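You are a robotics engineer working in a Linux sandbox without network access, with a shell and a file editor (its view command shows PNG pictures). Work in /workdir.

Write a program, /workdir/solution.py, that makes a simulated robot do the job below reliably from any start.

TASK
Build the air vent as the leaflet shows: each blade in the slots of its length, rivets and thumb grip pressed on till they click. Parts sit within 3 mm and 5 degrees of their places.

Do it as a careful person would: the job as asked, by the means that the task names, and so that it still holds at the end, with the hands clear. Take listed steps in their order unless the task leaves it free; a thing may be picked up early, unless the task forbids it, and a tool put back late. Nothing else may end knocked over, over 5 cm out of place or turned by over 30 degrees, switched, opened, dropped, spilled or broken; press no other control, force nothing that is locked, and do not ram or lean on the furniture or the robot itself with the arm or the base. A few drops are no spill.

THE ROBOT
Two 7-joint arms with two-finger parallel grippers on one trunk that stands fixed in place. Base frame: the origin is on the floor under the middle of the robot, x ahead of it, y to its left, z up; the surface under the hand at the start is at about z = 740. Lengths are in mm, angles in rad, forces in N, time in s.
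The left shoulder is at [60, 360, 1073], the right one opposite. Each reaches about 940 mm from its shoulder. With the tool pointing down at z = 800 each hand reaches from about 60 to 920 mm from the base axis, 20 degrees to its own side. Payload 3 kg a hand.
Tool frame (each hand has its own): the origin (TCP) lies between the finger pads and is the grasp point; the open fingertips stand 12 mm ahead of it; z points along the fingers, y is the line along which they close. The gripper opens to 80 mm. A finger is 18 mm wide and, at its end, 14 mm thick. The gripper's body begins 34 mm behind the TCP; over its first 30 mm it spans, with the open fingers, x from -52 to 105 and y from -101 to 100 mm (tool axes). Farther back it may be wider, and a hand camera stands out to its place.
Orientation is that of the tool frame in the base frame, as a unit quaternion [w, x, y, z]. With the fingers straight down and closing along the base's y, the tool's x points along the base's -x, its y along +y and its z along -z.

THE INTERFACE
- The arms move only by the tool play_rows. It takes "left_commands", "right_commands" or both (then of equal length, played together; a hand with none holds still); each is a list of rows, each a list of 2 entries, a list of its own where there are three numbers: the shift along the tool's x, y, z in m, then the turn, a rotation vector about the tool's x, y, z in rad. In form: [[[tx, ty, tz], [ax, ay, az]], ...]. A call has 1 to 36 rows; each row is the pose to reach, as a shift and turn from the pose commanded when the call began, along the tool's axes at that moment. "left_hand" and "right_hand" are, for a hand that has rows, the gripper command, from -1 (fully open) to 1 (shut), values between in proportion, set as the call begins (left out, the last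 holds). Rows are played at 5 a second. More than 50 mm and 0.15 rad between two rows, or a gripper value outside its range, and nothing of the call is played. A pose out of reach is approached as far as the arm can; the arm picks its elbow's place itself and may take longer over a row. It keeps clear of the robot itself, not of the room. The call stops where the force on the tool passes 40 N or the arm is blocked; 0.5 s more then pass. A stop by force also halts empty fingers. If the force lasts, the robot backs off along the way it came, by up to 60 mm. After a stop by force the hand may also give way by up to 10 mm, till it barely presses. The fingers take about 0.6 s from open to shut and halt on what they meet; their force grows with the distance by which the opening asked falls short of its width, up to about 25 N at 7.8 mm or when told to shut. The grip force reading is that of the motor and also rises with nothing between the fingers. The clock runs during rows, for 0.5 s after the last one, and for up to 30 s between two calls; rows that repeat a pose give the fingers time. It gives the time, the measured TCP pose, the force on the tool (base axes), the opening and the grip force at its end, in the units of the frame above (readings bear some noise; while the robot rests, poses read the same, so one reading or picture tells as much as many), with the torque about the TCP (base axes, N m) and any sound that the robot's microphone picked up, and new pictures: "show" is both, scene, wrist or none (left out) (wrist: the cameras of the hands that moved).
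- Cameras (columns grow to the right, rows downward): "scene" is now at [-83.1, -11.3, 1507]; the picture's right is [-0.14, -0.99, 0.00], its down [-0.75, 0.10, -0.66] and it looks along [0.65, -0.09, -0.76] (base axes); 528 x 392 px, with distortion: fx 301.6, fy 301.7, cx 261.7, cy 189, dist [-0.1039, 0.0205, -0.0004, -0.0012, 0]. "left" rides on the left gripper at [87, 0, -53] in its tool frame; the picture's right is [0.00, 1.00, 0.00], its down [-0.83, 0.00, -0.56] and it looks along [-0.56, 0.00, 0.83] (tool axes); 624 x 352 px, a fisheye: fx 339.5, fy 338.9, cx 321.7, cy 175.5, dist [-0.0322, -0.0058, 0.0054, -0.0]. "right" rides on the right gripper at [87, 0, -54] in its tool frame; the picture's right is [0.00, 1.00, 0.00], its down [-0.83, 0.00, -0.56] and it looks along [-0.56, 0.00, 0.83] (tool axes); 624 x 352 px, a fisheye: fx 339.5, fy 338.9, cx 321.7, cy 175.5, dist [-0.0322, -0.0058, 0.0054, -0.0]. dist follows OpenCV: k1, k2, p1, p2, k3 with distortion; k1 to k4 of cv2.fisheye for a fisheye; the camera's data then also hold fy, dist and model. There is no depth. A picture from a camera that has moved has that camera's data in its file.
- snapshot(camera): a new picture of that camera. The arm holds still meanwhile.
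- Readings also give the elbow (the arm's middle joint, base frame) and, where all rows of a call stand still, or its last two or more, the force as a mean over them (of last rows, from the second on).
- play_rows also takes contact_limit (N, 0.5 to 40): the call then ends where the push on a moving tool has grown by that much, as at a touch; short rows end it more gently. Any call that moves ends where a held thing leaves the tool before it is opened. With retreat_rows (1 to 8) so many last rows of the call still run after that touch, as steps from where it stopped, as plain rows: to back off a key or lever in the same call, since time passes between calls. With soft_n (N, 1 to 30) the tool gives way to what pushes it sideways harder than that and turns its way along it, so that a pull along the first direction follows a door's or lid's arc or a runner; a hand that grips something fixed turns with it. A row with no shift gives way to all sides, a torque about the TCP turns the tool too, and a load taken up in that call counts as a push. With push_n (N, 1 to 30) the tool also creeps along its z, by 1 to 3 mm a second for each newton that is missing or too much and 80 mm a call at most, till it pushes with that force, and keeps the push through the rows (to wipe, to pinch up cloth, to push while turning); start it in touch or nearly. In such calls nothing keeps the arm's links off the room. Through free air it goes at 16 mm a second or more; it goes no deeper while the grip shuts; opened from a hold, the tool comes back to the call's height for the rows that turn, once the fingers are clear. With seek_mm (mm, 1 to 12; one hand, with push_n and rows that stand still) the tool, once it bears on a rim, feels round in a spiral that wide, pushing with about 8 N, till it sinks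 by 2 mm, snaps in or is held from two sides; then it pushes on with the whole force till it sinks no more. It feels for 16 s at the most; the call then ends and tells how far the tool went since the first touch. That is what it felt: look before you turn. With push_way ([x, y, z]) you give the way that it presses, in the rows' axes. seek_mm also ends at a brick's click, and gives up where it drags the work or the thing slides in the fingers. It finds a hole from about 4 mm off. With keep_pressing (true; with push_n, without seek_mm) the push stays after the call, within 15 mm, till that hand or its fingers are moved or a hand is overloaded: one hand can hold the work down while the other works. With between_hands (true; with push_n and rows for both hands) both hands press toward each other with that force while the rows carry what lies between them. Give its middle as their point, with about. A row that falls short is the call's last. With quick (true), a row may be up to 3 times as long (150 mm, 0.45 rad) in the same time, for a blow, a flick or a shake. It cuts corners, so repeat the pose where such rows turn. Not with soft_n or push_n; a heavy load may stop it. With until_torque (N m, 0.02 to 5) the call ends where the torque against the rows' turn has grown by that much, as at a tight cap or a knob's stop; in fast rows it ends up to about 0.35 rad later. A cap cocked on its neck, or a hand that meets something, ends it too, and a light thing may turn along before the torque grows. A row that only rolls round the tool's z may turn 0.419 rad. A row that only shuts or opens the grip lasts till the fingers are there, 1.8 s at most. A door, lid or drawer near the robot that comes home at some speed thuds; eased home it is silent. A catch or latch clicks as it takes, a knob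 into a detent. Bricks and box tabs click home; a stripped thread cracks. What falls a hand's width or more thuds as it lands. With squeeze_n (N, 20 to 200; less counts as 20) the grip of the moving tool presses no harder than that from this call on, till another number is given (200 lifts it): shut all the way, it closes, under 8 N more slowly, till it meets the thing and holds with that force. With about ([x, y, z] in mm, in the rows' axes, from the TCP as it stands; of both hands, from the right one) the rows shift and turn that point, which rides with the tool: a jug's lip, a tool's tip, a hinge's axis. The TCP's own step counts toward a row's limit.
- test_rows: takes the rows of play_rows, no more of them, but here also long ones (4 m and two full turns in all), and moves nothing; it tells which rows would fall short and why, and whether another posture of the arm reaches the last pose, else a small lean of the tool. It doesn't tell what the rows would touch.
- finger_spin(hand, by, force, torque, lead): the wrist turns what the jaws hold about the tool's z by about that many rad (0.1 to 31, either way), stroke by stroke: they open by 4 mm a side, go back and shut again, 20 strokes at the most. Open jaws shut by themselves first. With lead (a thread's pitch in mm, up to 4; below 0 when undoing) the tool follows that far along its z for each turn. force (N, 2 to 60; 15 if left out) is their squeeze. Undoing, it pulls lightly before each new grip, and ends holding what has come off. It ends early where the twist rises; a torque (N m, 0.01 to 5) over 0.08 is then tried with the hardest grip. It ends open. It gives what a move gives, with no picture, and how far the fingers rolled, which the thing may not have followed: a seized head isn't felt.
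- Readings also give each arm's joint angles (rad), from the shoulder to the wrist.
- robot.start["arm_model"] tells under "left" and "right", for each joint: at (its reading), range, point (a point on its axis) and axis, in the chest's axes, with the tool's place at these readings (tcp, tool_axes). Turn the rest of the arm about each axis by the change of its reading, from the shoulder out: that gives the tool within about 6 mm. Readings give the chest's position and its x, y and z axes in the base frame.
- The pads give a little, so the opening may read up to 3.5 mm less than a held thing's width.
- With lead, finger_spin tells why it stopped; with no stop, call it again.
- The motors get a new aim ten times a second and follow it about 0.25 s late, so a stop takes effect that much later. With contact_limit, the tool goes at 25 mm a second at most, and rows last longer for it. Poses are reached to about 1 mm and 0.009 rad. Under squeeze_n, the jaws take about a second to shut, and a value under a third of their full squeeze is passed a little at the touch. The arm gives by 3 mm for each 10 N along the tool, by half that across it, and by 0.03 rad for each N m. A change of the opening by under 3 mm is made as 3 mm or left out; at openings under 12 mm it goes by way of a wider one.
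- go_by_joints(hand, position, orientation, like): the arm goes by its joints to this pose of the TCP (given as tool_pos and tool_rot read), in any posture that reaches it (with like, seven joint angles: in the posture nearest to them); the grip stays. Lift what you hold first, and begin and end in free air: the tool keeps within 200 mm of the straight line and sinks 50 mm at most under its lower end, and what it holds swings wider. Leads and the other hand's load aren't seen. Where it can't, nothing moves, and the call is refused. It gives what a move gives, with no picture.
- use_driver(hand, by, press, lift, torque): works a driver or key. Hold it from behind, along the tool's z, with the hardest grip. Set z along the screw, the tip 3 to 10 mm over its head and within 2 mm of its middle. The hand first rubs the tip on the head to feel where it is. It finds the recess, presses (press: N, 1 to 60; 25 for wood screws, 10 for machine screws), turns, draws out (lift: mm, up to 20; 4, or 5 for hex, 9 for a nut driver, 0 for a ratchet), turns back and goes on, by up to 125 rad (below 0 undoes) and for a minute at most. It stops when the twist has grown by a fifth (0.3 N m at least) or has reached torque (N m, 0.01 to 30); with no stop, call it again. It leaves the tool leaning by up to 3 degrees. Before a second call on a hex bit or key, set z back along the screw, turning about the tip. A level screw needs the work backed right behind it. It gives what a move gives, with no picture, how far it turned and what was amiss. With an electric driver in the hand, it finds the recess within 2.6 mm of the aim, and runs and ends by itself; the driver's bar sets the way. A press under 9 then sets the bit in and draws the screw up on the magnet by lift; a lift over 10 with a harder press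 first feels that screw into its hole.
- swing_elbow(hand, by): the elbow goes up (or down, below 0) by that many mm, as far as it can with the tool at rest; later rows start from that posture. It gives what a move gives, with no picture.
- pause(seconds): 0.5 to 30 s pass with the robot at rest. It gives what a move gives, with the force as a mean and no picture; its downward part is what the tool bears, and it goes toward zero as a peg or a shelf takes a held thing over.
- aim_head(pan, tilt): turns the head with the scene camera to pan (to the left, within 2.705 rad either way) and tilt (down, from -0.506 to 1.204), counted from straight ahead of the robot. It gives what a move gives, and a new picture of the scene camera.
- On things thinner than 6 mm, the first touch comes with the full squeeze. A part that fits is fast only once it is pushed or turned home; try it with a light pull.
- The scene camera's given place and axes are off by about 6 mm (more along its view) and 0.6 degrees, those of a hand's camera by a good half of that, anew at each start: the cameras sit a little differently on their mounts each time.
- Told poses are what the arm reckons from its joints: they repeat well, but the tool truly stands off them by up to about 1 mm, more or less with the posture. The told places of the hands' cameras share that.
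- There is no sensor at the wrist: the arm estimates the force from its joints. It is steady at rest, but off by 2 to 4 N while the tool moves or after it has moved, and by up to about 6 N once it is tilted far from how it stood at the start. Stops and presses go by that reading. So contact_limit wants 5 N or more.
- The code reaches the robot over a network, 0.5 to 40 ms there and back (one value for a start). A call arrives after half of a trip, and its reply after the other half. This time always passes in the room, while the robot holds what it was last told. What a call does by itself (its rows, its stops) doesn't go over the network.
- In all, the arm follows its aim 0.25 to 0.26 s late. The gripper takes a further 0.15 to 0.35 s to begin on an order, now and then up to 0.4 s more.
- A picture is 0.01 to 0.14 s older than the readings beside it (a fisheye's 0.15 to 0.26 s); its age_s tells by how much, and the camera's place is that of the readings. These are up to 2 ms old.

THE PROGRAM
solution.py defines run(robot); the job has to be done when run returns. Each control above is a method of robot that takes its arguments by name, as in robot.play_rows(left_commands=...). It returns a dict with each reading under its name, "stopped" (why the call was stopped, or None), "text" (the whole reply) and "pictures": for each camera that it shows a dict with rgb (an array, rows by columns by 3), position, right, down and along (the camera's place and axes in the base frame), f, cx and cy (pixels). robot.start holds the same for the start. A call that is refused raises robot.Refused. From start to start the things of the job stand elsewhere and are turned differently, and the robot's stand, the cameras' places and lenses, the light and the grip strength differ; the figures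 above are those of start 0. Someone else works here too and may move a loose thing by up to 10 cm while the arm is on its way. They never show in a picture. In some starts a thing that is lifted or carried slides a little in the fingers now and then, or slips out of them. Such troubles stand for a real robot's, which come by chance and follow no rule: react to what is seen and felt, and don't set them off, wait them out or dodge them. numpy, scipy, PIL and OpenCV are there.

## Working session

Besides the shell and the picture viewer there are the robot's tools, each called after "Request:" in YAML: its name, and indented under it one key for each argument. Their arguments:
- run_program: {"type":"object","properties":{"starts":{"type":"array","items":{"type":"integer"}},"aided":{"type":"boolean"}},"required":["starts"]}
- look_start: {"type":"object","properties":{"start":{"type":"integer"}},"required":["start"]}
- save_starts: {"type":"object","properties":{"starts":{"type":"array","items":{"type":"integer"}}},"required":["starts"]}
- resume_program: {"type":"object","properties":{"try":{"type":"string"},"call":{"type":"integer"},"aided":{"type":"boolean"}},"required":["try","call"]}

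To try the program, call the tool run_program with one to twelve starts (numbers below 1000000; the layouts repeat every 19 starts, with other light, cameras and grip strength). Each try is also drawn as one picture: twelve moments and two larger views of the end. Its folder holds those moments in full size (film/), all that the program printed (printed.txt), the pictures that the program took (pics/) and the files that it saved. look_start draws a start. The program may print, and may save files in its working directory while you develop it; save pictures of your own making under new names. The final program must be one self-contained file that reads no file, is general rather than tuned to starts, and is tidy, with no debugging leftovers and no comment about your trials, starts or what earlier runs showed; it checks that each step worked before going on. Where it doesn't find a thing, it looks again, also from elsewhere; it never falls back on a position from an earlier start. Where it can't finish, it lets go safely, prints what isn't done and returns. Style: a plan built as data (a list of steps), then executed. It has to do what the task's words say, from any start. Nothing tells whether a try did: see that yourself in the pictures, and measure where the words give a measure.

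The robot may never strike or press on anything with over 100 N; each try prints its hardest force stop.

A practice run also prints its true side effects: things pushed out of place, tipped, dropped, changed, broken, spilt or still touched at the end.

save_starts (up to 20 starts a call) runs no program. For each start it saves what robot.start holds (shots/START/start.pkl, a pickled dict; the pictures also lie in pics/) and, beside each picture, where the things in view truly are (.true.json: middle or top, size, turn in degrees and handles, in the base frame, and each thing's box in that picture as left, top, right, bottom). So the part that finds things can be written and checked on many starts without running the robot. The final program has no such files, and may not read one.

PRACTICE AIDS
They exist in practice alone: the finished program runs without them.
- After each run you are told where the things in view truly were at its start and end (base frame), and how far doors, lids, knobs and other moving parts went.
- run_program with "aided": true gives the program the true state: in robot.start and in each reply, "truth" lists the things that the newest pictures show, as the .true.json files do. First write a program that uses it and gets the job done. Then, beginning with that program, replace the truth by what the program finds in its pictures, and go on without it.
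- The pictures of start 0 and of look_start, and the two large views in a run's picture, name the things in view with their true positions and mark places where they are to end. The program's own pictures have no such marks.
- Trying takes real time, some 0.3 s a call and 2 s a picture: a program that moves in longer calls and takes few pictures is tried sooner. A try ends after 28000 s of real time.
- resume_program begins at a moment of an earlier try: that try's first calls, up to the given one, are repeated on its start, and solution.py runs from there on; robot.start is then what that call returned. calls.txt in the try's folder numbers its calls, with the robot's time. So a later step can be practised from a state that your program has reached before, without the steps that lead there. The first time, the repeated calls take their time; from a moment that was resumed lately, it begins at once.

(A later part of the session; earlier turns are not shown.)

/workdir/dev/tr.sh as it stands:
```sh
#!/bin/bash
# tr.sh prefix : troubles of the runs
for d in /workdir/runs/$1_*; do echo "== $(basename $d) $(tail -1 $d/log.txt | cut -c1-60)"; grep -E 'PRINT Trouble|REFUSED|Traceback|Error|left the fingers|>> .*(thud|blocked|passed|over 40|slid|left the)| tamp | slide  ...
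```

```bash
cd /workdir && cp -r dev/src dev/src_031 && dev/tr.sh 031 150; tail -40 runs/031_start180/log.txt | cut -c1-200; grep survey runs/031_start180/log.txt
```

```text
== 031_start172 764  END real 2067 cpu 257 sim 1387.4
318 the keeper rail is not where it was.
== 031_start173 787  END real 2165 cpu 274 sim 1448.5
51 slide frame@(690.8,-66.8,754.0 -90.1) (690.8,-66.8,754.0 -101.5)
687 the thumb grip is not where it was.
== 031_start176 746  END real 2117 cpu 287 sim 1438.2
538 >> go_by_joints stopped (left hand): the held thing left the tool; the commanded pose is now the measured one [[0.3, 1.3, -0.2], [-0.8, 0.8, 1.9]]
538 the rivet is no longer held.
539 PRINT The rivet has left the fingers.
== 031_start178 682  END real 1800 cpu 239 sim 1217.1
== 031_start180 705  END real 1980 cpu 288 sim 1353.6
341 the keeper rail is not where it was.
687 drag right cost 3.3 w16 (913.0,-232.7,756.8 21.9) tilt 0.80 thumb grip@(918.0,-227.7,746.5 -135.2)
688 TROUBLE in drag the right arm has no clear way
688 the right arm has no clear way.
690 drag right cost 4.8 w16 (913.0,-232.7,756.8 21.9) tilt 0.80 thumb grip@(918.0,-227.7,746.5 -135.2)
690 TROUBLE in drag the right arm has no clear way
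690 the right arm has no clear way.
692 drag right cost 6.3 w16 (913.0,-232.7,756.8 21.9) tilt 0.80 thumb grip@(918.0,-227.7,746.5 -135.2)
692 TROUBLE in drag the right arm has no clear way
692 the right arm has no clear way.
694 drag right cost 7.8 w16 (913.0,-232.7,756.8 21.9) tilt 0.80 thumb grip@(918.0,-227.7,746.5 -135.2)
694 TROUBLE in drag the right arm has no clear way
694 the right arm has no clear way.
696 drag right cost 9.3 w16 (913.0,-232.7,756.8 21.9) tilt 0.80 thumb grip@(918.0,-227.7,746.5 -135.2)
696 TROUBLE in drag the right arm has no clear way
696 the right arm has no clear way.
698 drag right cost 10.8 w16 (913.0,-232.7,756.8 21.9) tilt 0.80 thumb grip@(918.0,-227.7,746.5 -135.2)
698 TROUBLE in drag the right arm has no clear way
698 the right arm has no clear way.
700 drag right cost 12.3 w16 (913.0,-232.7,756.8 21.9) tilt 0.80 thumb grip@(918.0,-227.7,746.5 -135.2)
700 TROUBLE in drag the right arm has no clear way
700 the right arm has no clear way.
702 drag right cost 13.8 w16 (913.0,-232.7,756.8 21.9) tilt 0.80 thumb grip@(918.0,-227.7,746.5 -135.2)
702 TROUBLE in drag the right arm has no clear way
702 the right arm has no clear way.
== 031_start181 735  END real 1986 cpu 251 sim 1336.7
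== 031_start182 788  END real 2114 cpu 278 sim 1452.2
637 drag right cost 1.0 w24 (481.4,-387.4,754.1 -106.6) tilt 0.00 rivet@(474.5,-388.2,746.5 141.4)
== 031_start183 775  END real 2197 cpu 271 sim 1443.8
91 tamp black 185 mm blade@(558.2,128.7,751.5 4.1) black 185 mm blade
362 drag right cost 0.1 w0 (750.3,-10.5,754.4 -177.2) tilt 0.00 keeper rail@(727.8,-11.6,744.5 92.8)
607 the rivet at the wide end of the second keeper rail met something 19 mm above its seat.
== 031_start184 807  END real 2258 cpu 287 sim 1549.6
155 the black 169 mm blade met something 4 mm above its seat.
499 the rivet is not where it was.
762 REFUSED go_by_joints it found no way there; nothing moved
== 031_start187 763  END real 2155 cpu 289 sim 1462.8
286 the black 137 mm blade has shifted too far in the fingers.
562 drag right cost 1.6 w5.4 (863.3,-207.4,755.4 -115.3) tilt 0.30 rivet@(864.0,-190.1,746.5 177.6)
== 031_start188 736  END real 2003 cpu 257 sim 1327.1
119 tamp black 177 mm blade@(512.9,-95.1,751.2 89.8) black 177 mm blade
== 031_start189 729  END real 2032 cpu 270 sim 1361.7
671     spot True frame@(568.5,-12.1,754.0 152.8) 0.92/592
671    misfit 1.20 [ 0.  -0.2  1.2 -0.7 -0.4  0. ] 0.82/87
671    check_built 
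671  PRINT Done: put in the rivet at the narrow end of the second keeper rail.
671  locate thumb grip@(916.0,-231.5,746.5 30.0)
681   spot True thumb grip@(918.1,-227.7,746.5 -135.1) 0.97/281 0.97/281 0.56/252 0.29/429 0.37/284 0.91/355 0.56/252 0.29/429 0.36/281
687  drag right cost 3.3 w16 (913.0,-232.7,756.8 21.9) tilt 0.80  thumb grip@(918.0,-227.7,746.5 -135.2)
688   TROUBLE in drag the right arm has no clear way
688  PRINT Trouble: the right arm has no clear way.
688  recover
690  drag right cost 4.8 w16 (913.0,-232.7,756.8 21.9) tilt 0.80  thumb grip@(918.0,-227.7,746.5 -135.2)
690   TROUBLE in drag the right arm has no clear way
690  PRINT Trouble: the right arm has no clear way.
690  recover
692  drag right cost 6.3 w16 (913.0,-232.7,756.8 21.9) tilt 0.80  thumb grip@(918.0,-227.7,746.5 -135.2)
692   TROUBLE in drag the right arm has no clear way
692  PRINT Trouble: the right arm has no clear way.
692  recover
694  drag right cost 7.8 w16 (913.0,-232.7,756.8 21.9) tilt 0.80  thumb grip@(918.0,-227.7,746.5 -135.2)
694   TROUBLE in drag the right arm has no clear way
694  PRINT Trouble: the right arm has no clear way.
694  recover
696  drag right cost 9.3 w16 (913.0,-232.7,756.8 21.9) tilt 0.80  thumb grip@(918.0,-227.7,746.5 -135.2)
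696   TROUBLE in drag the right arm has no clear way
696  PRINT Trouble: the right arm has no clear way.
696  recover
698  drag right cost 10.8 w16 (913.0,-232.7,756.8 21.9) tilt 0.80  thumb grip@(918.0,-227.7,746.5 -135.2)
698   TROUBLE in drag the right arm has no clear way
698  PRINT Trouble: the right arm has no clear way.
698  recover
700  drag right cost 12.3 w16 (913.0,-232.7,756.8 21.9) tilt 0.80  thumb grip@(918.0,-227.7,746.5 -135.2)
700   TROUBLE in drag the right arm has no clear way
700  PRINT Trouble: the right arm has no clear way.
700  recover
702  drag right cost 13.8 w16 (913.0,-232.7,756.8 21.9) tilt 0.80  thumb grip@(918.0,-227.7,746.5 -135.2)
702   TROUBLE in drag the right arm has no clear way
702  PRINT Trouble: the right arm has no clear way.
702  PRINT Not done: put in the thumb grip
702  recover
705  END real 1980 cpu 288 sim 1353.6
39  survey frame@(569.6,-2.4,754.0 151.7); leaflet@(818.1,81.1,746.1 -5.1); leaflet@(808.3,-898.2,748.2 -0.2); blade rack@(598.5,251.0,740.0 69.7); rivet stand@(718.5,-324.0,740.0 0.0); keeper rail@(718.5,-204.0,744.5 26.0); keeper rail@(438.5,-221.5,744.5 134.5); thumb grip@(916.0,-231.5,746.5 30.0); rivet@(856.0,-251.5,746.5 15.0); rivet@(738.5,-61.5,746.5 -45.0); rivet@(683.5,-404.0,746.5 -60.0); rivet@(696.0,-284.0,746.5 -45.0)(array([  296., -1034.]), array([1065.,  570.]))
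```

```bash
cd /workdir && cat dev/src/70_ways.py dev/src/60_bench.py
```

```text
# ---------------------------------------------------------------- choosing grasps

LETTING_GO = 3.1   # how much wider than a part the fingers need to open to leave it
LEAST_GAP = 2.5    # between the arm and anything that it works beside
CLEARANCE = 1.5    # of a load over the table that it is to be laid on
PULL = 45.0        # how far a part is drawn over the table at a time
HANDOVER_COST, PUT_DOWN_COST = 3.0, 9.0


@dataclass(eq=False)
class Hold:
    """A way for a hand to have a thing at some place; joints is the arm's posture on the way there."""
    cost: float
    hand: Hand
    grasp: Grasp
    tool: np.ndarray
    joints: np.ndarray


def cheapest(options):
    return min(options, key=lambda option: option.cost, default=None)


def present_grasp(hand):
    return replace(hand.grasp, tool=inverse(hand.load.local), cost=0.0)


def holds(bench, hand, thing, place, grasps, spare=None, margin=LEAST_GAP):
    """The ways in which the hand can come down to have the thing at that place by one of the grasps."""
    return reaches(bench, hand, thing, [(grasp, place @ twin @ grasp.tool) for grasp in grasps
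                                        for twin in thing.kind.twins], spare, margin)


def reaches(bench, hand, thing, pairs, spare=None, margin=LEAST_GAP):
    """Holds for those pairs of grasp and tool pose that the hand can come down to."""
    pairs = [(grasp, tool) for grasp, tool in pairs if tool[2, 2] < -0.6 and abs(tool[2, 1]) < 0.45]
    obstacles = bench.obstacles(bench.family(thing))
    pairs = [(grasp, tool) for grasp, tool in pairs
             if finger_blocks(grasp.width + (grasp.spare if spare is None else spare)).at(tool).gap(obstacles, 1) > 0]
    if not pairs:
        return []
    tools = np.array([tool for _, tool in pairs])
    low, room = hand.arm.solve(tools)
    high, reached = hand.arm.follow(lifted(tools, HOVER), low)
    room = np.minimum(room, hand.arm.room(high))
    gaps = np.minimum(*(Blocks.join([HAND_BODY.at(lifted(tools, up)), hand.arm.links(joints)]).gap(obstacles)
                        for up, joints in ((0, low), (HOVER, high))))
    costs = 3 * np.maximum(0.35 - room, 0) + 0.06 * np.maximum(20 - gaps, 0) + 3 * np.abs(tools[:, 2, 1])
    costs += 0.8 * np.maximum(6 - gaps, 0) + hand.strain(high)
    return [Hold(grasp.cost + costs[k], hand, grasp, tool, high[k])
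            for k, (grasp, tool) in enumerate(pairs) if reached[k] and room[k] > 0.06 and gaps[k] > margin]


@functools.lru_cache(maxsize=2000)
def meetings(kind, given, taken):
    """Costs and tool poses, in the thing's frame, by which a second hand can take it while the first still has it."""
    def sweep(tools, blocks):
        return Blocks.join([blocks.at(tools @ shift(z=-back)) for back in (0, 8, 20, HOVER)])

    tools = np.array([twin @ taken.tool for twin in kind.twins])
    fingers = [Blocks.join([finger_blocks(grasp.width), finger_blocks(grasp.width + grasp.spare)])
               for grasp in (given, taken)]
    gaps = []
    for first, second in itertools.product((fingers[0], HAND_BODY), (fingers[1], HAND_BODY)):
        gap = np.minimum(sweep(tools, second).gap(first.at(given.tool)), second.at(tools).gap(sweep(given.tool, first)))
        gaps.append(gap / (6.0 if HAND_BODY in (first, second) else 1.5))
    gaps = np.min(gaps, axis=0)
    skew = np.abs(tools[:, :3, 1] @ given.tool[:3, 1])
    return [(2 / gap + 0.3 * (1 - parallel), tool) for gap, parallel, tool in zip(gaps, skew, tools) if gap > 1]


def handovers(kind, given, finals):
    """Costs, grasps and tool poses for taking a thing from the other hand, so that one of the final holds follows."""
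    best = {hold.grasp: hold.cost for hold in sorted(finals, key=lambda hold: -hold.cost)}
    return sorted(((HANDOVER_COST + best[grasp] + cost, grasp, tool) for grasp in best
                   for cost, tool in meetings(kind, given, grasp)), key=lambda option: option[0])


def best_pick(bench, thing, finals):
    """The hold to pick the thing up by: best one that fits its seat, else one to hand it over or move it by."""
    def picks_by(grasps):
        return [hold for hand in bench.free_hands for hold in holds(bench, hand, thing, thing.pose, grasps)]

    picks = picks_by(thing.kind.grasps) or picks_by(thing.kind.makeshifts)
    for pick in picks:
        pick.cost += min((hold.cost for hold in finals[pick.hand] if hold.grasp is pick.grasp), default=PUT_DOWN_COST)
    if picks and cheapest(picks).cost > HANDOVER_COST + 1:
        for pick in picks:
            if pick.cost > PUT_DOWN_COST:
                onward = handovers(thing.kind, pick.grasp, finals[bench.other(pick.hand)])
                pick.cost += min(onward[0][0] - PUT_DOWN_COST, -0.5) if onward else 0
    return cheapest(picks)


def hooks(thing, side):
    """Grasps and tool poses that set the shut fingertips on the table just beyond the thing, along the x of side."""
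    pairs = []
    for yaw, tilt, offset in itertools.product(np.arange(4) * np.pi / 2, STEEP_TILTS, (0, -6, 6)):
        tool = tool_pose((0, offset, 0), yaw, tilt)
        tool = lifted(tool, 2 - finger_blocks(0).at(tool).bottom())
        tools = side @ np.array([shift(x) for x in np.arange(0, thing.kind.size + 40, 1.5)]) @ tool
        touching = np.nonzero(finger_blocks(0).at(tools).gap(thing.blocks, 4) < 3.5)[0]
        if len(touching) and touching[-1] + 1 < len(tools):
            cost = abs(tilt) + abs(np.sin(yaw)) / 2 + abs(offset) / 10
            pairs.append((Grasp(np.eye(4), 0, 0, cost), tools[touching[-1] + 1]))
    return pairs


def tongs(thing):
    """Grasps and tool poses that catch the thing askew or near its edge, which is good enough to draw it along."""
    pairs = []
    for grasp, twin in itertools.product(thing.kind.grasps, thing.kind.twins):
        tool = thing.pose @ twin @ grasp.tool
        if tool[2, 2] < -0.6 and abs(tool[2, 1]) < 0.1 and finger_blocks(0).at(tool).bottom() > TABLE + 1:
            for skew, offset in itertools.product((0, -0.2, 0.2, -0.4, 0.4), (0, -7, 7)):
                loose = replace(grasp, spare=grasp.spare + 20 * abs(skew),
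                                cost=grasp.cost / 2 + abs(skew) + abs(offset) / 10)
                place = tool[:3, 3] + offset * np.cross(tool[:3, 1], Z)
                pairs.append((loose, pose(place) @ turn(Z, skew) @ pose(axes=tool[:3, :3])))
    return pairs


def best_pull(bench, thing):
    """A hold on the thing or behind it, and the way by which the fingers can draw it into the open from there."""
    place, others = thing.pose, Blocks.join(bench.lying([thing]))
    level = heading(min(place[:3, :3].T, key=lambda axis: abs(axis[2])))
    sides = []
    for yaw in np.linspace(0, 2 * np.pi, 16 if thing.kind.size < 30 else 4, endpoint=False):
        side = flat(*place[:2, 3], TABLE, level + yaw)
        stages = np.array([pose(-share * PULL * side[:3, 0]) for share in (0.1, 0.4, 0.7, 1)])
        gaps = thing.blocks.at(stages).gap(others, 100)
        if gaps.min() > min(3, thing.blocks.gap(others) - 1):
            sides.append((np.linalg.norm((stages[-1] @ place)[:2, 3] - (480, 0)) - gaps[-1], side, stages))
    catches = [hold for hand in bench.free_hands for hold in reaches(bench, hand, thing, tongs(thing))]
    for _, side, stages in sorted(sides, key=lambda option: option[0]):
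        behind = [hold for hand in bench.free_hands for hold in reaches(bench, hand, thing, hooks(thing, side))]
        options = [hold for hold in catches + behind
                   if finger_blocks(hold.grasp.width).at(stages @ hold.tool).gap(others, 2).min() > 1]
        for hold in sorted(options, key=lambda option: option.cost)[:12]:
            if reaches(bench, hold.hand, thing, [(hold.grasp, stages[-1] @ hold.tool)]):
                return hold, stages[-1][:3, 3]
    return None


def free_spots(bench, span):
    """Places before the robot, up to span to either side, the roomiest first; each with the room round it."""
    places = np.array([shift(x, y, TABLE + 8) for x in range(360, 661, 50) for y in range(-span, span + 1, 50)])
    inside = np.all((places[:, :2, 3] > bench.ends[0] + 110) & (places[:, :2, 3] < bench.ends[1] - 110), axis=1)
    room = Blocks.of(((0, 0, 0), (0, 0, 0))).at(places).gap(Blocks.join(bench.lying()), 130)
    order = np.argsort(np.linalg.norm(places[:, :2, 3] - (480, 0), axis=1) / 8 - room)
    return [(places[k, :2, 3], room[k]) for k in order if inside[k]]


def meeting_place(bench, giver, options):
    """Where to hand the giver's load over, low over free table: the giver's hold, and the taker's on the load."""
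    taker, given, obstacles = bench.other(giver), inverse(giver.load.local), bench.obstacles()
    hands = (giver, taker, taker, giver)
    ways = list(itertools.product(free_spots(bench, 250)[:10], (0, -0.45, 0.45, -0.9, 0.9)))
    best = (np.inf, None)
    for rank, ((_, grasp, taken), height) in enumerate(itertools.product(options[:6], (805, 835, 870, 920))):
        if best[0] < 1 + 0.3 * rank:
            break
        across = unit(taken[:3, 2] - given[:3, 2])
        up = unit(np.cross(across, np.cross(-given[:3, 2] - taken[:3, 2] + 0.05 * given[:3, 0], across)))
        between_hands = pose(given[:3, 3], np.array([np.cross(across, up), across, up]).T)
        places = np.array([flat(*spot, height, yaw + np.pi * (giver.side == 'right')) for (spot, _), yaw in ways])
        places = places @ inverse(between_hands)
        tools = [places @ given, places @ taken, places @ taken @ shift(z=-HOVER), places @ given @ shift(z=-HOVER)]
        blocks = (giver.blocks(), hand_blocks(grasp.width + grasp.spare), hand_blocks(WIDE_OPEN), hand_blocks(40))
        gaps = np.min([body.at(tool).gap(obstacles) for body, tool in zip(blocks, tools)], axis=0)
        if gaps.max() < TRAVEL_GAP + 2:
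            continue
        (giving, _), (taking, _) = solved = giver.arm.solve(tools[0]), taker.arm.solve(tools[1])
        backed = taker.arm.follow(tools[2], taking), giver.arm.follow(tools[3], giving)
        rooms = [hand.arm.room(joints) * reached for hand, (joints, reached) in zip(hands[2:], backed)]
        room = np.min([*(room for _, room in solved), *rooms], axis=0)
        links = [hand.arm.links(joints) for hand, (joints, _) in zip(hands, (*solved, *backed))]
        gaps = np.min([gaps, *(link.gap(obstacles) for link in links), links[1].gap(HAND_BODY.at(tools[0])),
                       links[0].gap(Blocks.join([links[1], HAND_BODY.at(tools[1])]))], axis=0)
        costs = np.array([0.2 * abs(yaw) + 1 - free / 130 for (_, free), yaw in ways]) + 0.1 * rank
        costs += 3 * np.maximum(0.4 - room, 0) + giver.strain(giving) + taker.strain(taking)
        costs[(gaps < TRAVEL_GAP + 2) | (room < 0.12)] = np.inf
        k = costs.argmin()
        if costs[k] < best[0]:
            best = costs[k], (Hold(0, giver, giver.grasp, tools[0][k], giving[k]),
                              Hold(0, taker, grasp, taken, backed[0][0][k]))
    return best[1]


def resting_place(bench, hand, finals):
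    """A hold by which the hand can lay its load down so that it can be taken up in a better way."""
    load, grasp = hand.load, present_grasp(hand)
    held, best = load.local, None
    hand.load = None
    for spot, _ in free_spots(bench, 350)[:8]:
        for rest, yaw in itertools.product(load.kind.rests, np.arange(8) * np.pi / 4):
            load.put(flat(*spot, 0, yaw) @ rest, None)
            if load.blocks.gap(Blocks.join(bench.lying([load]))) < 25:
                continue
            hold = cheapest(holds(bench, hand, load, lifted(load.pose, CLEARANCE), [grasp]))
            pick = hold and best_pick(bench, load, finals)
            if pick and pick.cost + hold.cost < (best.cost if best else PUT_DOWN_COST):
                best = Hold(pick.cost + hold.cost, hand, grasp, hold.tool, hold.joints)
        if best:
            break
    hand.load, load.local, load.base = load, held, hand
    return best


def any_resting_place(bench, hand):
    """A hold by which the hand can set its load on free table as it hangs in the fingers."""
    for spot, _ in free_spots(bench, 350):
        for yaw in (0, np.pi / 2, -np.pi / 2):
            tool = tool_pose((*spot, 0), yaw)
            tool = lifted(tool, TABLE + CLEARANCE - hand.blocks().at(tool).bottom())
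            if hold := cheapest(holds(bench, hand, hand.load, tool @ hand.load.local, [present_grasp(hand)])):
                if hand.load.kind.blocks.at(tool @ hand.load.local).gap(Blocks.join(bench.lying())) > 10:
                    return hold
    raise Trouble(f'there is no room to lay the {hand.load.kind.name} down')


# ---------------------------------------------------------------- the bench

TRAVEL_GAP = 14.0  # between an arm on its way and anything else
HOVER = 45.0       # the last stretch to a grasp, which is gone straight and slowly


def walls(back, left):
    return Blocks.of(((-200, -1500, TABLE - 60), (1500, 1500, TABLE)), ((back, -1500, TABLE), (back + 99, 1500, 1900)),
                     ((150, left, TABLE), (1500, left + 99, 1900)))


class Bench:
    """What is known of the table and the things on it, and the arms' ways among them."""

    def __init__(self, robot):
        self.ears = Ears()
        self.hands = [Hand(robot, side, self.ears) for side in ('left', 'right')]
        self.room = walls(1500, 1500)
        self.ends = (np.array([160, -1100]), np.array([1300, 900]))
        self.clutter = []
        self.things = []

    def other(self, hand):
        return self.hands[1 - self.hands.index(hand)]

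    @property
    def free_hands(self):
        return [hand for hand in self.hands if not hand.load]

    def all(self, kind):
        return [thing for thing in self.things if thing.kind is kind]

    @property
    def frame(self):
        return self.all(FRAME)[0]

    def family(self, thing):
        """The thing and what rides on it."""
        return [thing, *(child for child in self.things if child.base is thing)]

    def lying(self, leave=()):
        """The blocks of everything on the table."""
        return [*self.clutter, *(thing.blocks.grown(4 if thing.kind is LEAFLET else 0) for thing in self.things
                                 if thing not in leave and thing.base not in self.hands)]

    def obstacles(self, leave=()):
        return Blocks.join([self.room, *self.lying(leave)])

    def gaps(self, hand, joints, tools, more=()):
        """How clear the arm is of the things, the other arm and more blocks in these postures."""
        moving = Blocks.join([hand.blocks().at(tools), hand.arm.links(joints)])
        return moving.gap(Blocks.join([self.obstacles(), self.other(hand).body().grown(3), *more]))

    def way_is_clear(self, hand, start, end):
        """Whether the straight way of the joints is clear; near its ends it may be as close to things as they are."""
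        shares = np.linspace(0, 1, int(np.abs(end - start).max() / 0.03) + 3)
        joints = start + shares[:, None] * (end - start)
        tools = hand.arm.chain(joints)[0]
        if bulge(tools[:, :3, 3]) > 200:
            return False
        gaps = self.gaps(hand, joints, tools)
        needed = np.minimum(gaps[0] - 1 + 40 * shares, gaps[-1] - 1 + 40 * (1 - shares))
        return bool(gaps[-1] > 2 and np.all(gaps >= np.minimum(TRAVEL_GAP, needed)))

    def route(self, hand, goal, joints):
        """Stops (pose, joints) on a clear way to the goal."""
        if self.way_is_clear(hand, hand.joints, joints):
            return [(goal, joints)]
        if self.gaps(hand, joints[None], goal[None])[0] < 2:
            return None
        inward = [np.r_[unit(hand.arm.shoulder[:2] - end[:2, 3]), 0] for end in (hand.pose, goal)]
        stops = np.array([*(lifted(pose(way * back) @ end, up) for end, way in zip((hand.pose, goal), inward)
                            for up, back in ((35, 0), (20, 90), (100, 60), (200, 130), (300, 0))),
                          *(tool_pose((x, y * hand.arm.shoulder[1], z), 0)
                            for x, y, z in ((450, 0.5, 880), (480, 0.7, 1020), (520, 0.2, 980))), self.parking(hand)])
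        postures, room = hand.arm.solve(stops)
        nearby, reached = hand.arm.follow(stops[:10], np.repeat([hand.joints, joints], 5, axis=0), rounds=12)
        nodes = [(hand.pose, hand.joints), *zip(stops[room > 0], postures[room > 0]),
                 *zip(stops[:10][reached], nearby[reached]), (goal, joints)]
        queue, visited = [(0.0, (0,))], set()
        while queue:
            length, path = heapq.heappop(queue)
            last = path[-1]
            if last in visited or len(path) > 1 and not self.way_is_clear(hand, nodes[path[-2]][1], nodes[last][1]):
                continue
            if last == len(nodes) - 1:
                return [nodes[k] for k in path[1:]]
            visited.add(last)
            for k, (_, posture) in enumerate(nodes):
                heapq.heappush(queue, (length + 0.2 + np.linalg.norm((posture - nodes[last][1])[:6]), (*path, k)))
        return None

    def travel(self, hand, goal, joints=None, patient=True):
        """Takes the hand to the goal; if patient, the other arm first gets out of the way where it has to."""
        if joints is None:
            (joints,), (room,) = hand.arm.solve([goal])
            if room < 0:
                raise Trouble(f'a pose is out of reach of the {hand.side} arm')
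        hand.bound_for = joints
        stops = self.route(hand, goal, joints)
        if stops is None and patient and not self.other(hand).load:
            self.park(self.other(hand), patient=False)
            stops = self.route(hand, goal, joints)
        if stops is None:
            raise Trouble(f'the {hand.side} arm has no clear way')
        for stop in stops:
            hand.swing(*stop)

    @staticmethod
    def parking(hand):
        return tool_pose((430, hand.arm.shoulder[1], 1220), 0)

    def parked(self, hand):
        return apart(hand.pose, self.parking(hand))[0] < 10

    def park(self, hand, patient=True):
        if not hand.load and not self.parked(hand):
            self.travel(hand, self.parking(hand), patient=patient)

    def approach(self, hand, tool, joints):
        """Takes the hand over the tool pose, with the other arm clear of the way down."""
        above = lifted(tool, HOVER)
        arm = Blocks.join([hand.blocks().at(above), hand.arm.links(joints[None])])
        if min(arm.at(shift(z=-down)).gap(self.other(hand).body()).min() for down in (0, HOVER)) < 25:
            self.park(self.other(hand))
        self.travel(hand, above, joints)
```

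```bash
cd /workdir && cat dev/src/35_kinds.py dev/src/50_hand.py
```

```text
# ---------------------------------------------------------------- the things

@dataclass(eq=False)
class Grasp:
    """A tool pose in a thing's frame, the thing's width there, and how much wider the fingers open for it."""
    tool: np.ndarray
    width: float
    spare: float
    cost: float = 0.0


@dataclass(eq=False)
class Kind:
    """A sort of thing: x runs along it and z points up once it is built in.

    rests are the ways that it can lie on the table, the usual one first; twins turn it into itself; makeshifts are
    grasps for where there is no room for a better one.
    """
    name: str
    colour: str
    blocks: Blocks
    outline: Outline
    rests: list
    grasps: list = field(default_factory=list)
    twins: list = field(default_factory=lambda: [np.eye(4), HALF_TURN])
    makeshifts: list = field(default_factory=list)

    @property
    def size(self):
        return float(np.abs(self.blocks.corners()).max())

    @property
    def slender(self):
        return self.size > 5 * np.abs(self.blocks.corners()[..., 1:]).max()


@dataclass(eq=False)
class Thing:
    """local is its pose on its base: another thing, a hand, or None for the table.

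    sure: it was seen from close by and not touched since. fallen: it may lie anyhow, also on other things.
    """
    kind: Kind
    local: np.ndarray
    base: object = None
    sure: bool = False
    fallen: bool = False

    @property
    def pose(self):
        return self.local if self.base is None else self.base.pose @ self.local

    @property
    def blocks(self):
        return self.kind.blocks.at(self.pose)

    def put(self, place, base):
        self.local, self.base = place if base is None else inverse(base.pose) @ place, base

    def least_turned(self, place):
        """Of the poses in which the thing looks as it does at that place, the one turned least from its own."""
        return min((place @ twin for twin in self.kind.twins), key=lambda twin: apart(twin, self.pose)[1])


TAPER = 0.2
SLOT_ROWS = (60, 40, 20, 0, -20, -40, -60)
RACK_ROWS = (-78, -52, -26, 0, 26, 52, 78)
ON_SIDE, UPSIDE_DOWN, HALF_TURN = turn(X, np.pi / 2), turn(X, np.pi), turn(Z, np.pi)
TILTS = (0, -0.2, 0.2, -0.42, 0.42)
STEEP_TILTS = (*TILTS, -0.62, 0.62, -0.8, 0.8)


def resting(height, tip=np.eye(4)):
    return shift(z=TABLE + height) @ tip


def oblong(x, y):
    return np.array([(x, -y), (x, y), (-x, y), (-x, -y)], float)


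def mirrored(half):
    """A closed profile from its right half, listed from the bottom up."""
    return np.array([*half, *((-x, y) for x, y in reversed(half))], float)


def column(radius, low, high):
    across, wide = radius * np.cos(np.pi / 8), radius * np.sin(np.pi / 8)
    slab = Blocks.of(((-across, -wide, low), (across, wide, high)))
    return Blocks.join([slab.at(turn(Z, k * np.pi / 4)) for k in range(4)])


def pinches(faces, width, bite, spare, offsets=(0,), tilts=TILTS, cost=0.0):
    """Grasps that reach bite deep past a face (a pose with z out of it and y across it); the first offset is best."""
    return [Grasp(face @ tool_pose((offset, 0, 4 + 8.4 * np.cos(tilt) + 5.5 * abs(np.sin(tilt)) - bite), 0, tilt),
                  width, spare, cost + abs(offset - offsets[0]) / 50 + 2 * abs(tilt))
            for face in faces for offset in offsets for tilt in tilts]


def both_ways(face):
    return [face, face @ HALF_TURN]


def blade_length(row):
    return round(161 + 2 * TAPER * row)


def on_side_bar(side, y, z=0.0):
    """A pose on the middle line of one of the frame's two slotted bars, with x along the bar."""
    return flat(side * (81 + TAPER * y), y, z, np.arctan2(1, side * TAPER))


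def frame_kind():
    def trapezium(x, y):
        return mirrored([(x - TAPER * y, -y), (x + TAPER * y, y)])

    slots = [(x + TAPER * row, row + y) for row in SLOT_ROWS[::-1]
             for x, y in ((71.54, -2.3), (81.1, -2.3), (81.1, 2.3), (72.46, 2.3))]
    opening = mirrored([(72 - 76 * TAPER, -76), *slots, (72 + 76 * TAPER, 76)])[::-1]
    outline = Outline.join([Outline.rim(opening, 0, bright=True, trim=1.5, step=2.5),
                            Outline.rim(trapezium(90.2, 83.1), 0, bright=True, trim=3, step=3),
                            Outline.rim(trapezium(96.3, 89.4), -12.2, bright=True, trim=3, step=3),
                            *(Outline.hole(*on_side_bar(s, y)[:2, 3], 0, 2.87) for s in (-1, 1) for y in (-74, 74))])
    bar = Blocks.of(((-83, -8.8, -14), (83, 8.8, 0)), ((-88, -15, -14), (88, 15, -12.3)))
    ends = Blocks.of(((-105, 76, -14), (105, 83, 0)), ((-73, -83, -14), (73, -76, 0)))
    pins = [Blocks.of(((-2, -2, 0), (2, 2, 6))).at(on_side_bar(s, y)) for s in (-1, 1) for y in (-30, 30)]
    blocks = Blocks.join([bar.at(on_side_bar(-1, 0)), bar.at(on_side_bar(1, 0)), ends, *pins])
    grasps = [*pinches([*both_ways(shift(y=79.5)), *both_ways(shift(y=-79.5))], 7, 8, 8, tilts=(0,)),
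              *pinches([*both_ways(on_side_bar(-1, 10)), *both_ways(on_side_bar(1, 10))], 17.8, 8, 8, tilts=(0,))]
    return Kind('frame', 'pale', blocks, outline, [resting(14)], grasps, [np.eye(4)])


def blade_kind(row):
    silver = row == 0
    end = blade_length(row) / 2
    body = end - 11
    nub = [(17.5, 10), (17.5, 13), (13.5, 13), (13.5, 10)] if silver else []
    profile = mirrored([(body - 1.2, -10), (body, -8.8), (body, -5.5), (end, -5.5), (end, 1.5), (body, 1.5),
                        (body, 8.8), (body - 1.2, 10), *nub])
    boxes = [((-body, -2, -10), (body, 2, 10)), ((-end, -2, -5.5), (end, 2, 1.5))]
    boxes += [((s * 13.5, -2, 10), (s * 17.5, 2, 13)) for s in (-1, 1) if silver]
    grasps = [*pinches([shift(z=10)], 4, 7.3, 8, (min(68 - end, 0), 20, 35 - end, end - 35)),
              *pinches([shift(z=10)], 4, 7.3, 3.1, (min(68 - end, 0), 20), (0,), cost=3),
              *pinches(both_ways(ON_SIDE @ shift(z=2)), 20, 3.2, 10, (-42, 42), (0, -0.2), cost=2),
              *pinches(both_ways(ON_SIDE @ shift(z=2)), 20, 7, 10, (-42, 42), (0, -0.2), cost=1)]
    makeshifts = [*pinches([shift(z=10)], 4, 7.3, 8, (20 - end, end - 20), (0,)),
                  *pinches([shift(z=10)], 4, 5.5, 5, (0, 35 - end, end - 35, 20 - end, end - 20), (0,), cost=3),
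                  *(grasp for spare, cost in ((10, 0), (6, 3))
                    for grasp in pinches(both_ways(ON_SIDE @ shift(z=2)), 20, 3.2, spare,
                                         (0, -21, 21, 16 - end, end - 16), (0,), cost))]
    outline = Outline.prism(profile, -2, 2, step=1.5).at(ON_SIDE)
    across = np.abs(outline.along[:, 1]) > 0.5
    outline = Outline.join([outline.only(across), outline.only(~across).bevelled(0.6)])
    return Kind(f'{"silver" if silver else "black"} {blade_length(row)} mm blade', 'pale' if silver else 'black',
                Blocks.of(*boxes), outline, [resting(2, ON_SIDE), resting(10)], grasps, makeshifts=makeshifts)


def rail_kind():
    holes = [Outline.hole(x, 0, up * 4.5, 3.0, up) for x in (-75.5, -30.6, 30.6, 75.5) for up in (-1, 1)]
    grasps = [*pinches([shift(z=4.5)], 16, 4.3, 10, (0, -25, 25, -50, 50)),
              *pinches([ON_SIDE @ shift(z=8)], 9, 8, 10, (-45, 45), (0, -0.2), cost=1)]
    makeshifts = [*pinches([shift(z=4.5)], 16, 4.3, 6, (0, -35, 35, -70, 70), (0,)),
                  *pinches([ON_SIDE @ shift(z=8)], 9, 6, 6, (0, -35, 35, -70, 70), (0,))]
    return Kind('keeper rail', 'pale', Blocks.of(((-83, -8, -4.5), (83, 8, 4.5))),
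                Outline.join([Outline.prism(oblong(83, 8), -4.5, 4.5), *holes]), [resting(4.5), resting(8, ON_SIDE)],
                grasps, [np.eye(4), HALF_TURN, UPSIDE_DOWN, UPSIDE_DOWN @ HALF_TURN], makeshifts)


def rivet_kind():
    profile = [(0, -19), (1.3, -19), (2.7, -16.6), (2.7, -5), (6.5, -5), (6.5, 3.4), (5.1, 5), (0, 5)]
    by_shank = shift(z=-15.3) @ turn(Y, np.pi / 2) @ shift(z=2.7)
    by_head = turn(Y, np.pi / 2) @ shift(z=6.5)
    by_ends = shift(z=-7) @ ON_SIDE @ shift(z=6.5)
    grasps = [*pinches([shift(z=5)], 13, 7.8, 8),
              *pinches(both_ways(by_shank), 5.4, 7.5, 12, tilts=(0,)),
              *pinches([by_shank @ HALF_TURN], 5.4, 7.5, 12, (-2,), (-0.3, 0.3)),
              *pinches(both_ways(by_head), 13, 11.3, 10, tilts=STEEP_TILTS, cost=0.5),
              *pinches(both_ways(by_ends), 24, 11.3, 10, tilts=STEEP_TILTS, cost=1),
              *pinches([by_ends], 24, 11.3, 10, (-5, 5), (0,), cost=1.5),
              *pinches([UPSIDE_DOWN @ shift(z=19)], 5.4, 11, 10, tilts=(0,))]
    return Kind('rivet', 'pale', Blocks.join([column(6.5, -5, 5), column(2.7, -18, -5)]), Outline.lathe(profile),
                [resting(6.5, ON_SIDE), resting(5, UPSIDE_DOWN)], grasps, [turn(Z, k * np.pi / 12) for k in range(24)])


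def grip_kind():
    profile = mirrored([(2.2, -1), (2.2, -7), (3.2, -8), (6.5, -8), (6.5, 6.8)])
    sides = Outline.prism(profile, -13, 13, step=1).at(turn(Z, np.pi / 2) @ ON_SIDE)
    outline = Outline.join([sides.only(sides.points[:, 2] < 6.7), Outline.bevel(13, 6.5, 8, 1.2)])
    blocks = Blocks.of(((-13, -6.5, -1), (13, 6.5, 6.8)), ((-11.8, -5.3, 6.8), (11.8, 5.3, 8)),
                       *(((-13, s * 2.4, -8), (13, s * 6.5, -1)) for s in (-1, 1)))
    across = turn(Z, np.pi / 2)
    grasps = [*pinches([shift(z=8)], 13, 7.3, 8),
              *pinches(both_ways(ON_SIDE @ shift(z=6.5) @ across), 26, 10, 12, tilts=STEEP_TILTS),
              *pinches(both_ways(ON_SIDE @ shift(z=6.5)), 16, 10, 10, tilts=STEEP_TILTS, cost=0.5),
              *pinches([UPSIDE_DOWN @ shift(z=8) @ across], 26, 10, 12, tilts=(0,)),
              *pinches(both_ways(turn(Y, np.pi / 2) @ shift(z=13)), 13, 10, 10, tilts=(0,), cost=1)]
    rests = [resting(6.5, ON_SIDE), resting(8), resting(8, UPSIDE_DOWN), resting(13, turn(Y, np.pi / 2))]
    return Kind('thumb grip', 'red', blocks, outline, rests, grasps)


def rack_kind():
    combs = [((s * 39, -88, 8), (s * 51, 88, 16)) for s in (-1, 1)]
    by_blades = [grasp for row in RACK_ROWS
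                 for grasp in pinches([shift(0, row, 28)], 4, 7.3, 8, tilts=(0,), cost=abs(row) / 80)]
    return Kind('blade rack', 'wood', Blocks.of(((-60, -93, 0), (60, 93, 8)), *combs),
                Outline.prism(oblong(60, 93), 0, 8), [resting(0)], by_blades)


def stand_kind():
    return Kind('rivet stand', 'wood', Blocks.of(((-72, -20, 0), (72, 20, 20))), Outline.prism(oblong(72, 20), 0, 20),
                [resting(0)])


def leaflet_kind():
    lean = turn(Y, -np.pi / 3)
    sheet = Outline.rim(oblong(149.7, 208.2) + (149.7, 0), 0, bright=True, step=5, trim=5).at(lean)
    blocks = Blocks.join([Blocks.of(((0, -210, -8), (302, 210, 0))).at(lean),
                          Blocks.of(((0, -212, -9), (185, 212, -2)))])
    return Kind('leaflet', 'pale', blocks, sheet, [resting(8.8)])


FRAME, RAIL, RIVET, GRIP = frame_kind(), rail_kind(), rivet_kind(), grip_kind()
RACK, STAND, LEAFLET = rack_kind(), stand_kind(), leaflet_kind()
BLADES = {row: blade_kind(row) for row in SLOT_ROWS}


# ---------------------------------------------------------------- the hands

STILL = [[0.0, 0.0, 0.0], [0.0, 0.0, 0.0]]
WIDE_OPEN = 80.0
GIVE = 0.4  # mm by which the arm yields to each newton


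class Ears:
    """clicked: something has clicked home since this was last cleared, and has not popped out again."""
    clicked = False

    def note(self, reply):
        for sound in re.findall('snap|click|pop', reply.get('heard') or ''):
            self.clicked = sound != 'pop'


class Hand:
    """One arm with its gripper and camera. aim is the pose last asked for; load and grasp tell what it holds."""

    def __init__(self, robot, side, ears):
        start = robot.start
        self.robot, self.side, self.ears = robot, side, ears
        self.arm = Arm(start['arm_model'][side], pose(start['chest position'], np.array(start['chest axes']).T))
        self.load = self.grasp = None
        self.bound_for, self.setbacks = None, []
        self.note(start)
        self.aim = self.pose
        self.told_mount = inverse(self.pose) @ self.told_camera(start['pictures'][side])
        self.mount = Guess(self.told_mount, (3, 3, 3, 0.005, 0.005, 0.005))

    @staticmethod
    def told_camera(picture):
        return pose(picture['position'], squared_up(np.array([picture[way] for way in ('right', 'down', 'along')]).T))

    def note(self, reply):
        w, x, y, z = reply[f'{self.side}_tool_rot']
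        self.pose = pose(reply[f'{self.side}_tool_pos'], Rotation.from_quat([x, y, z, w]).as_matrix())
        self.joints = np.array(reply[f'{self.side}_joint angles'])
        self.opening = reply[f'{self.side}_width']
        self.force = np.array(reply[f'{self.side}_ft_force'])
        self.stopped = reply['stopped']
        self.ears.note(reply)

    def grips(self, width):
        """Whether the shut fingers stand as they do on a thing of that width."""
        return max(1.0, width - 4) < self.opening < width + 1.5

    def check_load(self):
        if self.load and not self.grips(self.grasp.width):
            self.aim = self.pose
            raise Trouble(f'the {self.load.kind.name} is no longer held')

    def strain(self, joints):
        """A cost for postures that are far from the easy one, or like those in which something went wrong."""
        return (0.03 * np.abs(joints - EASY_POSTURE).sum(axis=1) + np.maximum(np.abs(joints[:, 4]) - 1.5, 0)
                + sum(1.5 * (np.abs(joints - setback).max(axis=1) < 0.3) for setback in self.setbacks))

    def blocks(self):
        """The hand with what it holds, in the tool's frame."""
        blocks = hand_blocks(self.opening)
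        return Blocks.join([blocks, self.load.kind.blocks.at(self.load.local)]) if self.load else blocks

    def links(self):
        links = self.arm.links(self.joints[None])
        return Blocks(links.poses[0], links.halves, links.radii)

    def body(self):
        """The whole arm as it stands."""
        return Blocks.join([self.blocks().at(self.pose), self.links()])

    def play(self, poses, **options):
        """Goes through the poses; tells whether it got to the end."""
        for first in range(0, len(poses), 36):
            batch = poses[first:first + 36]
            steps = [step_between(self.aim, goal) for goal in batch]
            rows = [[(step[:3] / 1000).tolist(), step[3:].tolist()] for step in steps]
            self.note(self.robot.play_rows(**{f'{self.side}_commands': rows}, **options))
            self.check_load()
            distance, angle = apart(self.pose, batch[-1])
            if self.stopped or distance > 14 or angle > 0.1:
                on_line = "row's line" in (self.stopped or '')
                self.aim = nearest_on(self.aim, batch[-1], self.pose) if on_line else self.pose
                return False
            self.aim = batch[-1]
        return True

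    def move(self, goal, speed=40):
        if not self.play(between(self.aim, goal, speed / 5, 0.06)):
            raise Trouble(f'the {self.side} hand was stopped: {self.stopped or "out of reach"}')

    def feel(self, goal, speed=4.0, limit=6):
        """Creeps toward the goal; tells whether it met something on the way."""
        return not self.play(between(self.aim, goal, speed / 5, speed / 500), contact_limit=limit)

    def creep(self, goal, speed=10.0):
        """Goes to the goal gently, where nothing should be in the way; a touch counts once it is felt twice."""
        if self.feel(goal, speed) and self.feel(goal, min(speed, 5), 8):
            raise Trouble(f'the {self.side} hand met something unforeseen')

    def push(self, force, rows=1, **options):
        """Pushes straight down with that force; the push stays till ease_off."""
        self.note(self.robot.play_rows(**{f'{self.side}_commands': [STILL] * rows}, push_n=force,
                                       push_way=(-self.pose[2, :3]).tolist(), **options))
        self.aim = pose(-GIVE * self.force) @ self.pose
        self.check_load()

    def ease_off(self):
        self.swing(self.pose, self.joints)

    def press(self):
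        """Pushes down, harder each time, till something clicks, and eases off."""
        for force in (16, 24, 30):
            if not self.ears.clicked:
                self.push(force, rows=8)
        self.ease_off()

    def fingers(self, opening):
        command = float(np.clip(1 - 2 * opening / WIDE_OPEN, -1, 1))
        self.note(self.robot.play_rows(**{f'{self.side}_commands': [STILL], f'{self.side}_hand': command}))
        if self.stopped:
            self.aim = self.pose

    def wait(self, seconds):
        self.note(self.robot.pause(seconds=seconds))

    def swing(self, goal, joints):
        """Goes to the goal by a straight way of the joints, in pieces that the arm takes."""
        tools = self.arm.chain(np.linspace(self.joints, joints, int(np.abs(joints - self.joints).max() / 0.06) + 2))[0]
        places = tools[:, :3, 3]
        if (self.load and np.abs(joints - self.joints).max() > 2.2 or bulge(places) > 150
                or places[:, 2].min() < places[[0, -1], 2].min() - 35):
            halfway = (self.joints + joints) / 2
            self.swing(self.arm.chain(halfway[None])[0][0], halfway)
            return self.swing(goal, joints)
        x, y, z, w = Rotation.from_matrix(goal[:3, :3]).as_quat().tolist()
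        try:
            self.note(self.robot.go_by_joints(hand=self.side, position=goal[:3, 3].tolist(), orientation=[w, x, y, z],
                                              like=joints.tolist()))
            self.aim = self.pose if self.stopped else goal
            arrived = not self.stopped
        except self.robot.Refused:
            stops = [self.aim, *tools[1:-1], goal]
            arrived = self.play([step for a, b in itertools.pairwise(stops) for step in between(a, b, 25, 0.12)])
        self.check_load()
        if not arrived:
            raise Trouble(f'the {self.side} hand was stopped: {self.stopped or "out of reach"}')

    def look(self, others):
        """A view from where the hand stands, once it is at rest; others are the blocks of the other arm."""
        self.wait(0.8)
        picture = self.robot.snapshot(camera=self.side)['pictures'][self.side]
        tool = self.told_camera(picture) @ inverse(self.told_mount)
        return View(picture, tool, self.mount, Blocks.join([finger_blocks(self.opening).grown(0.7).at(tool), *others]))
```

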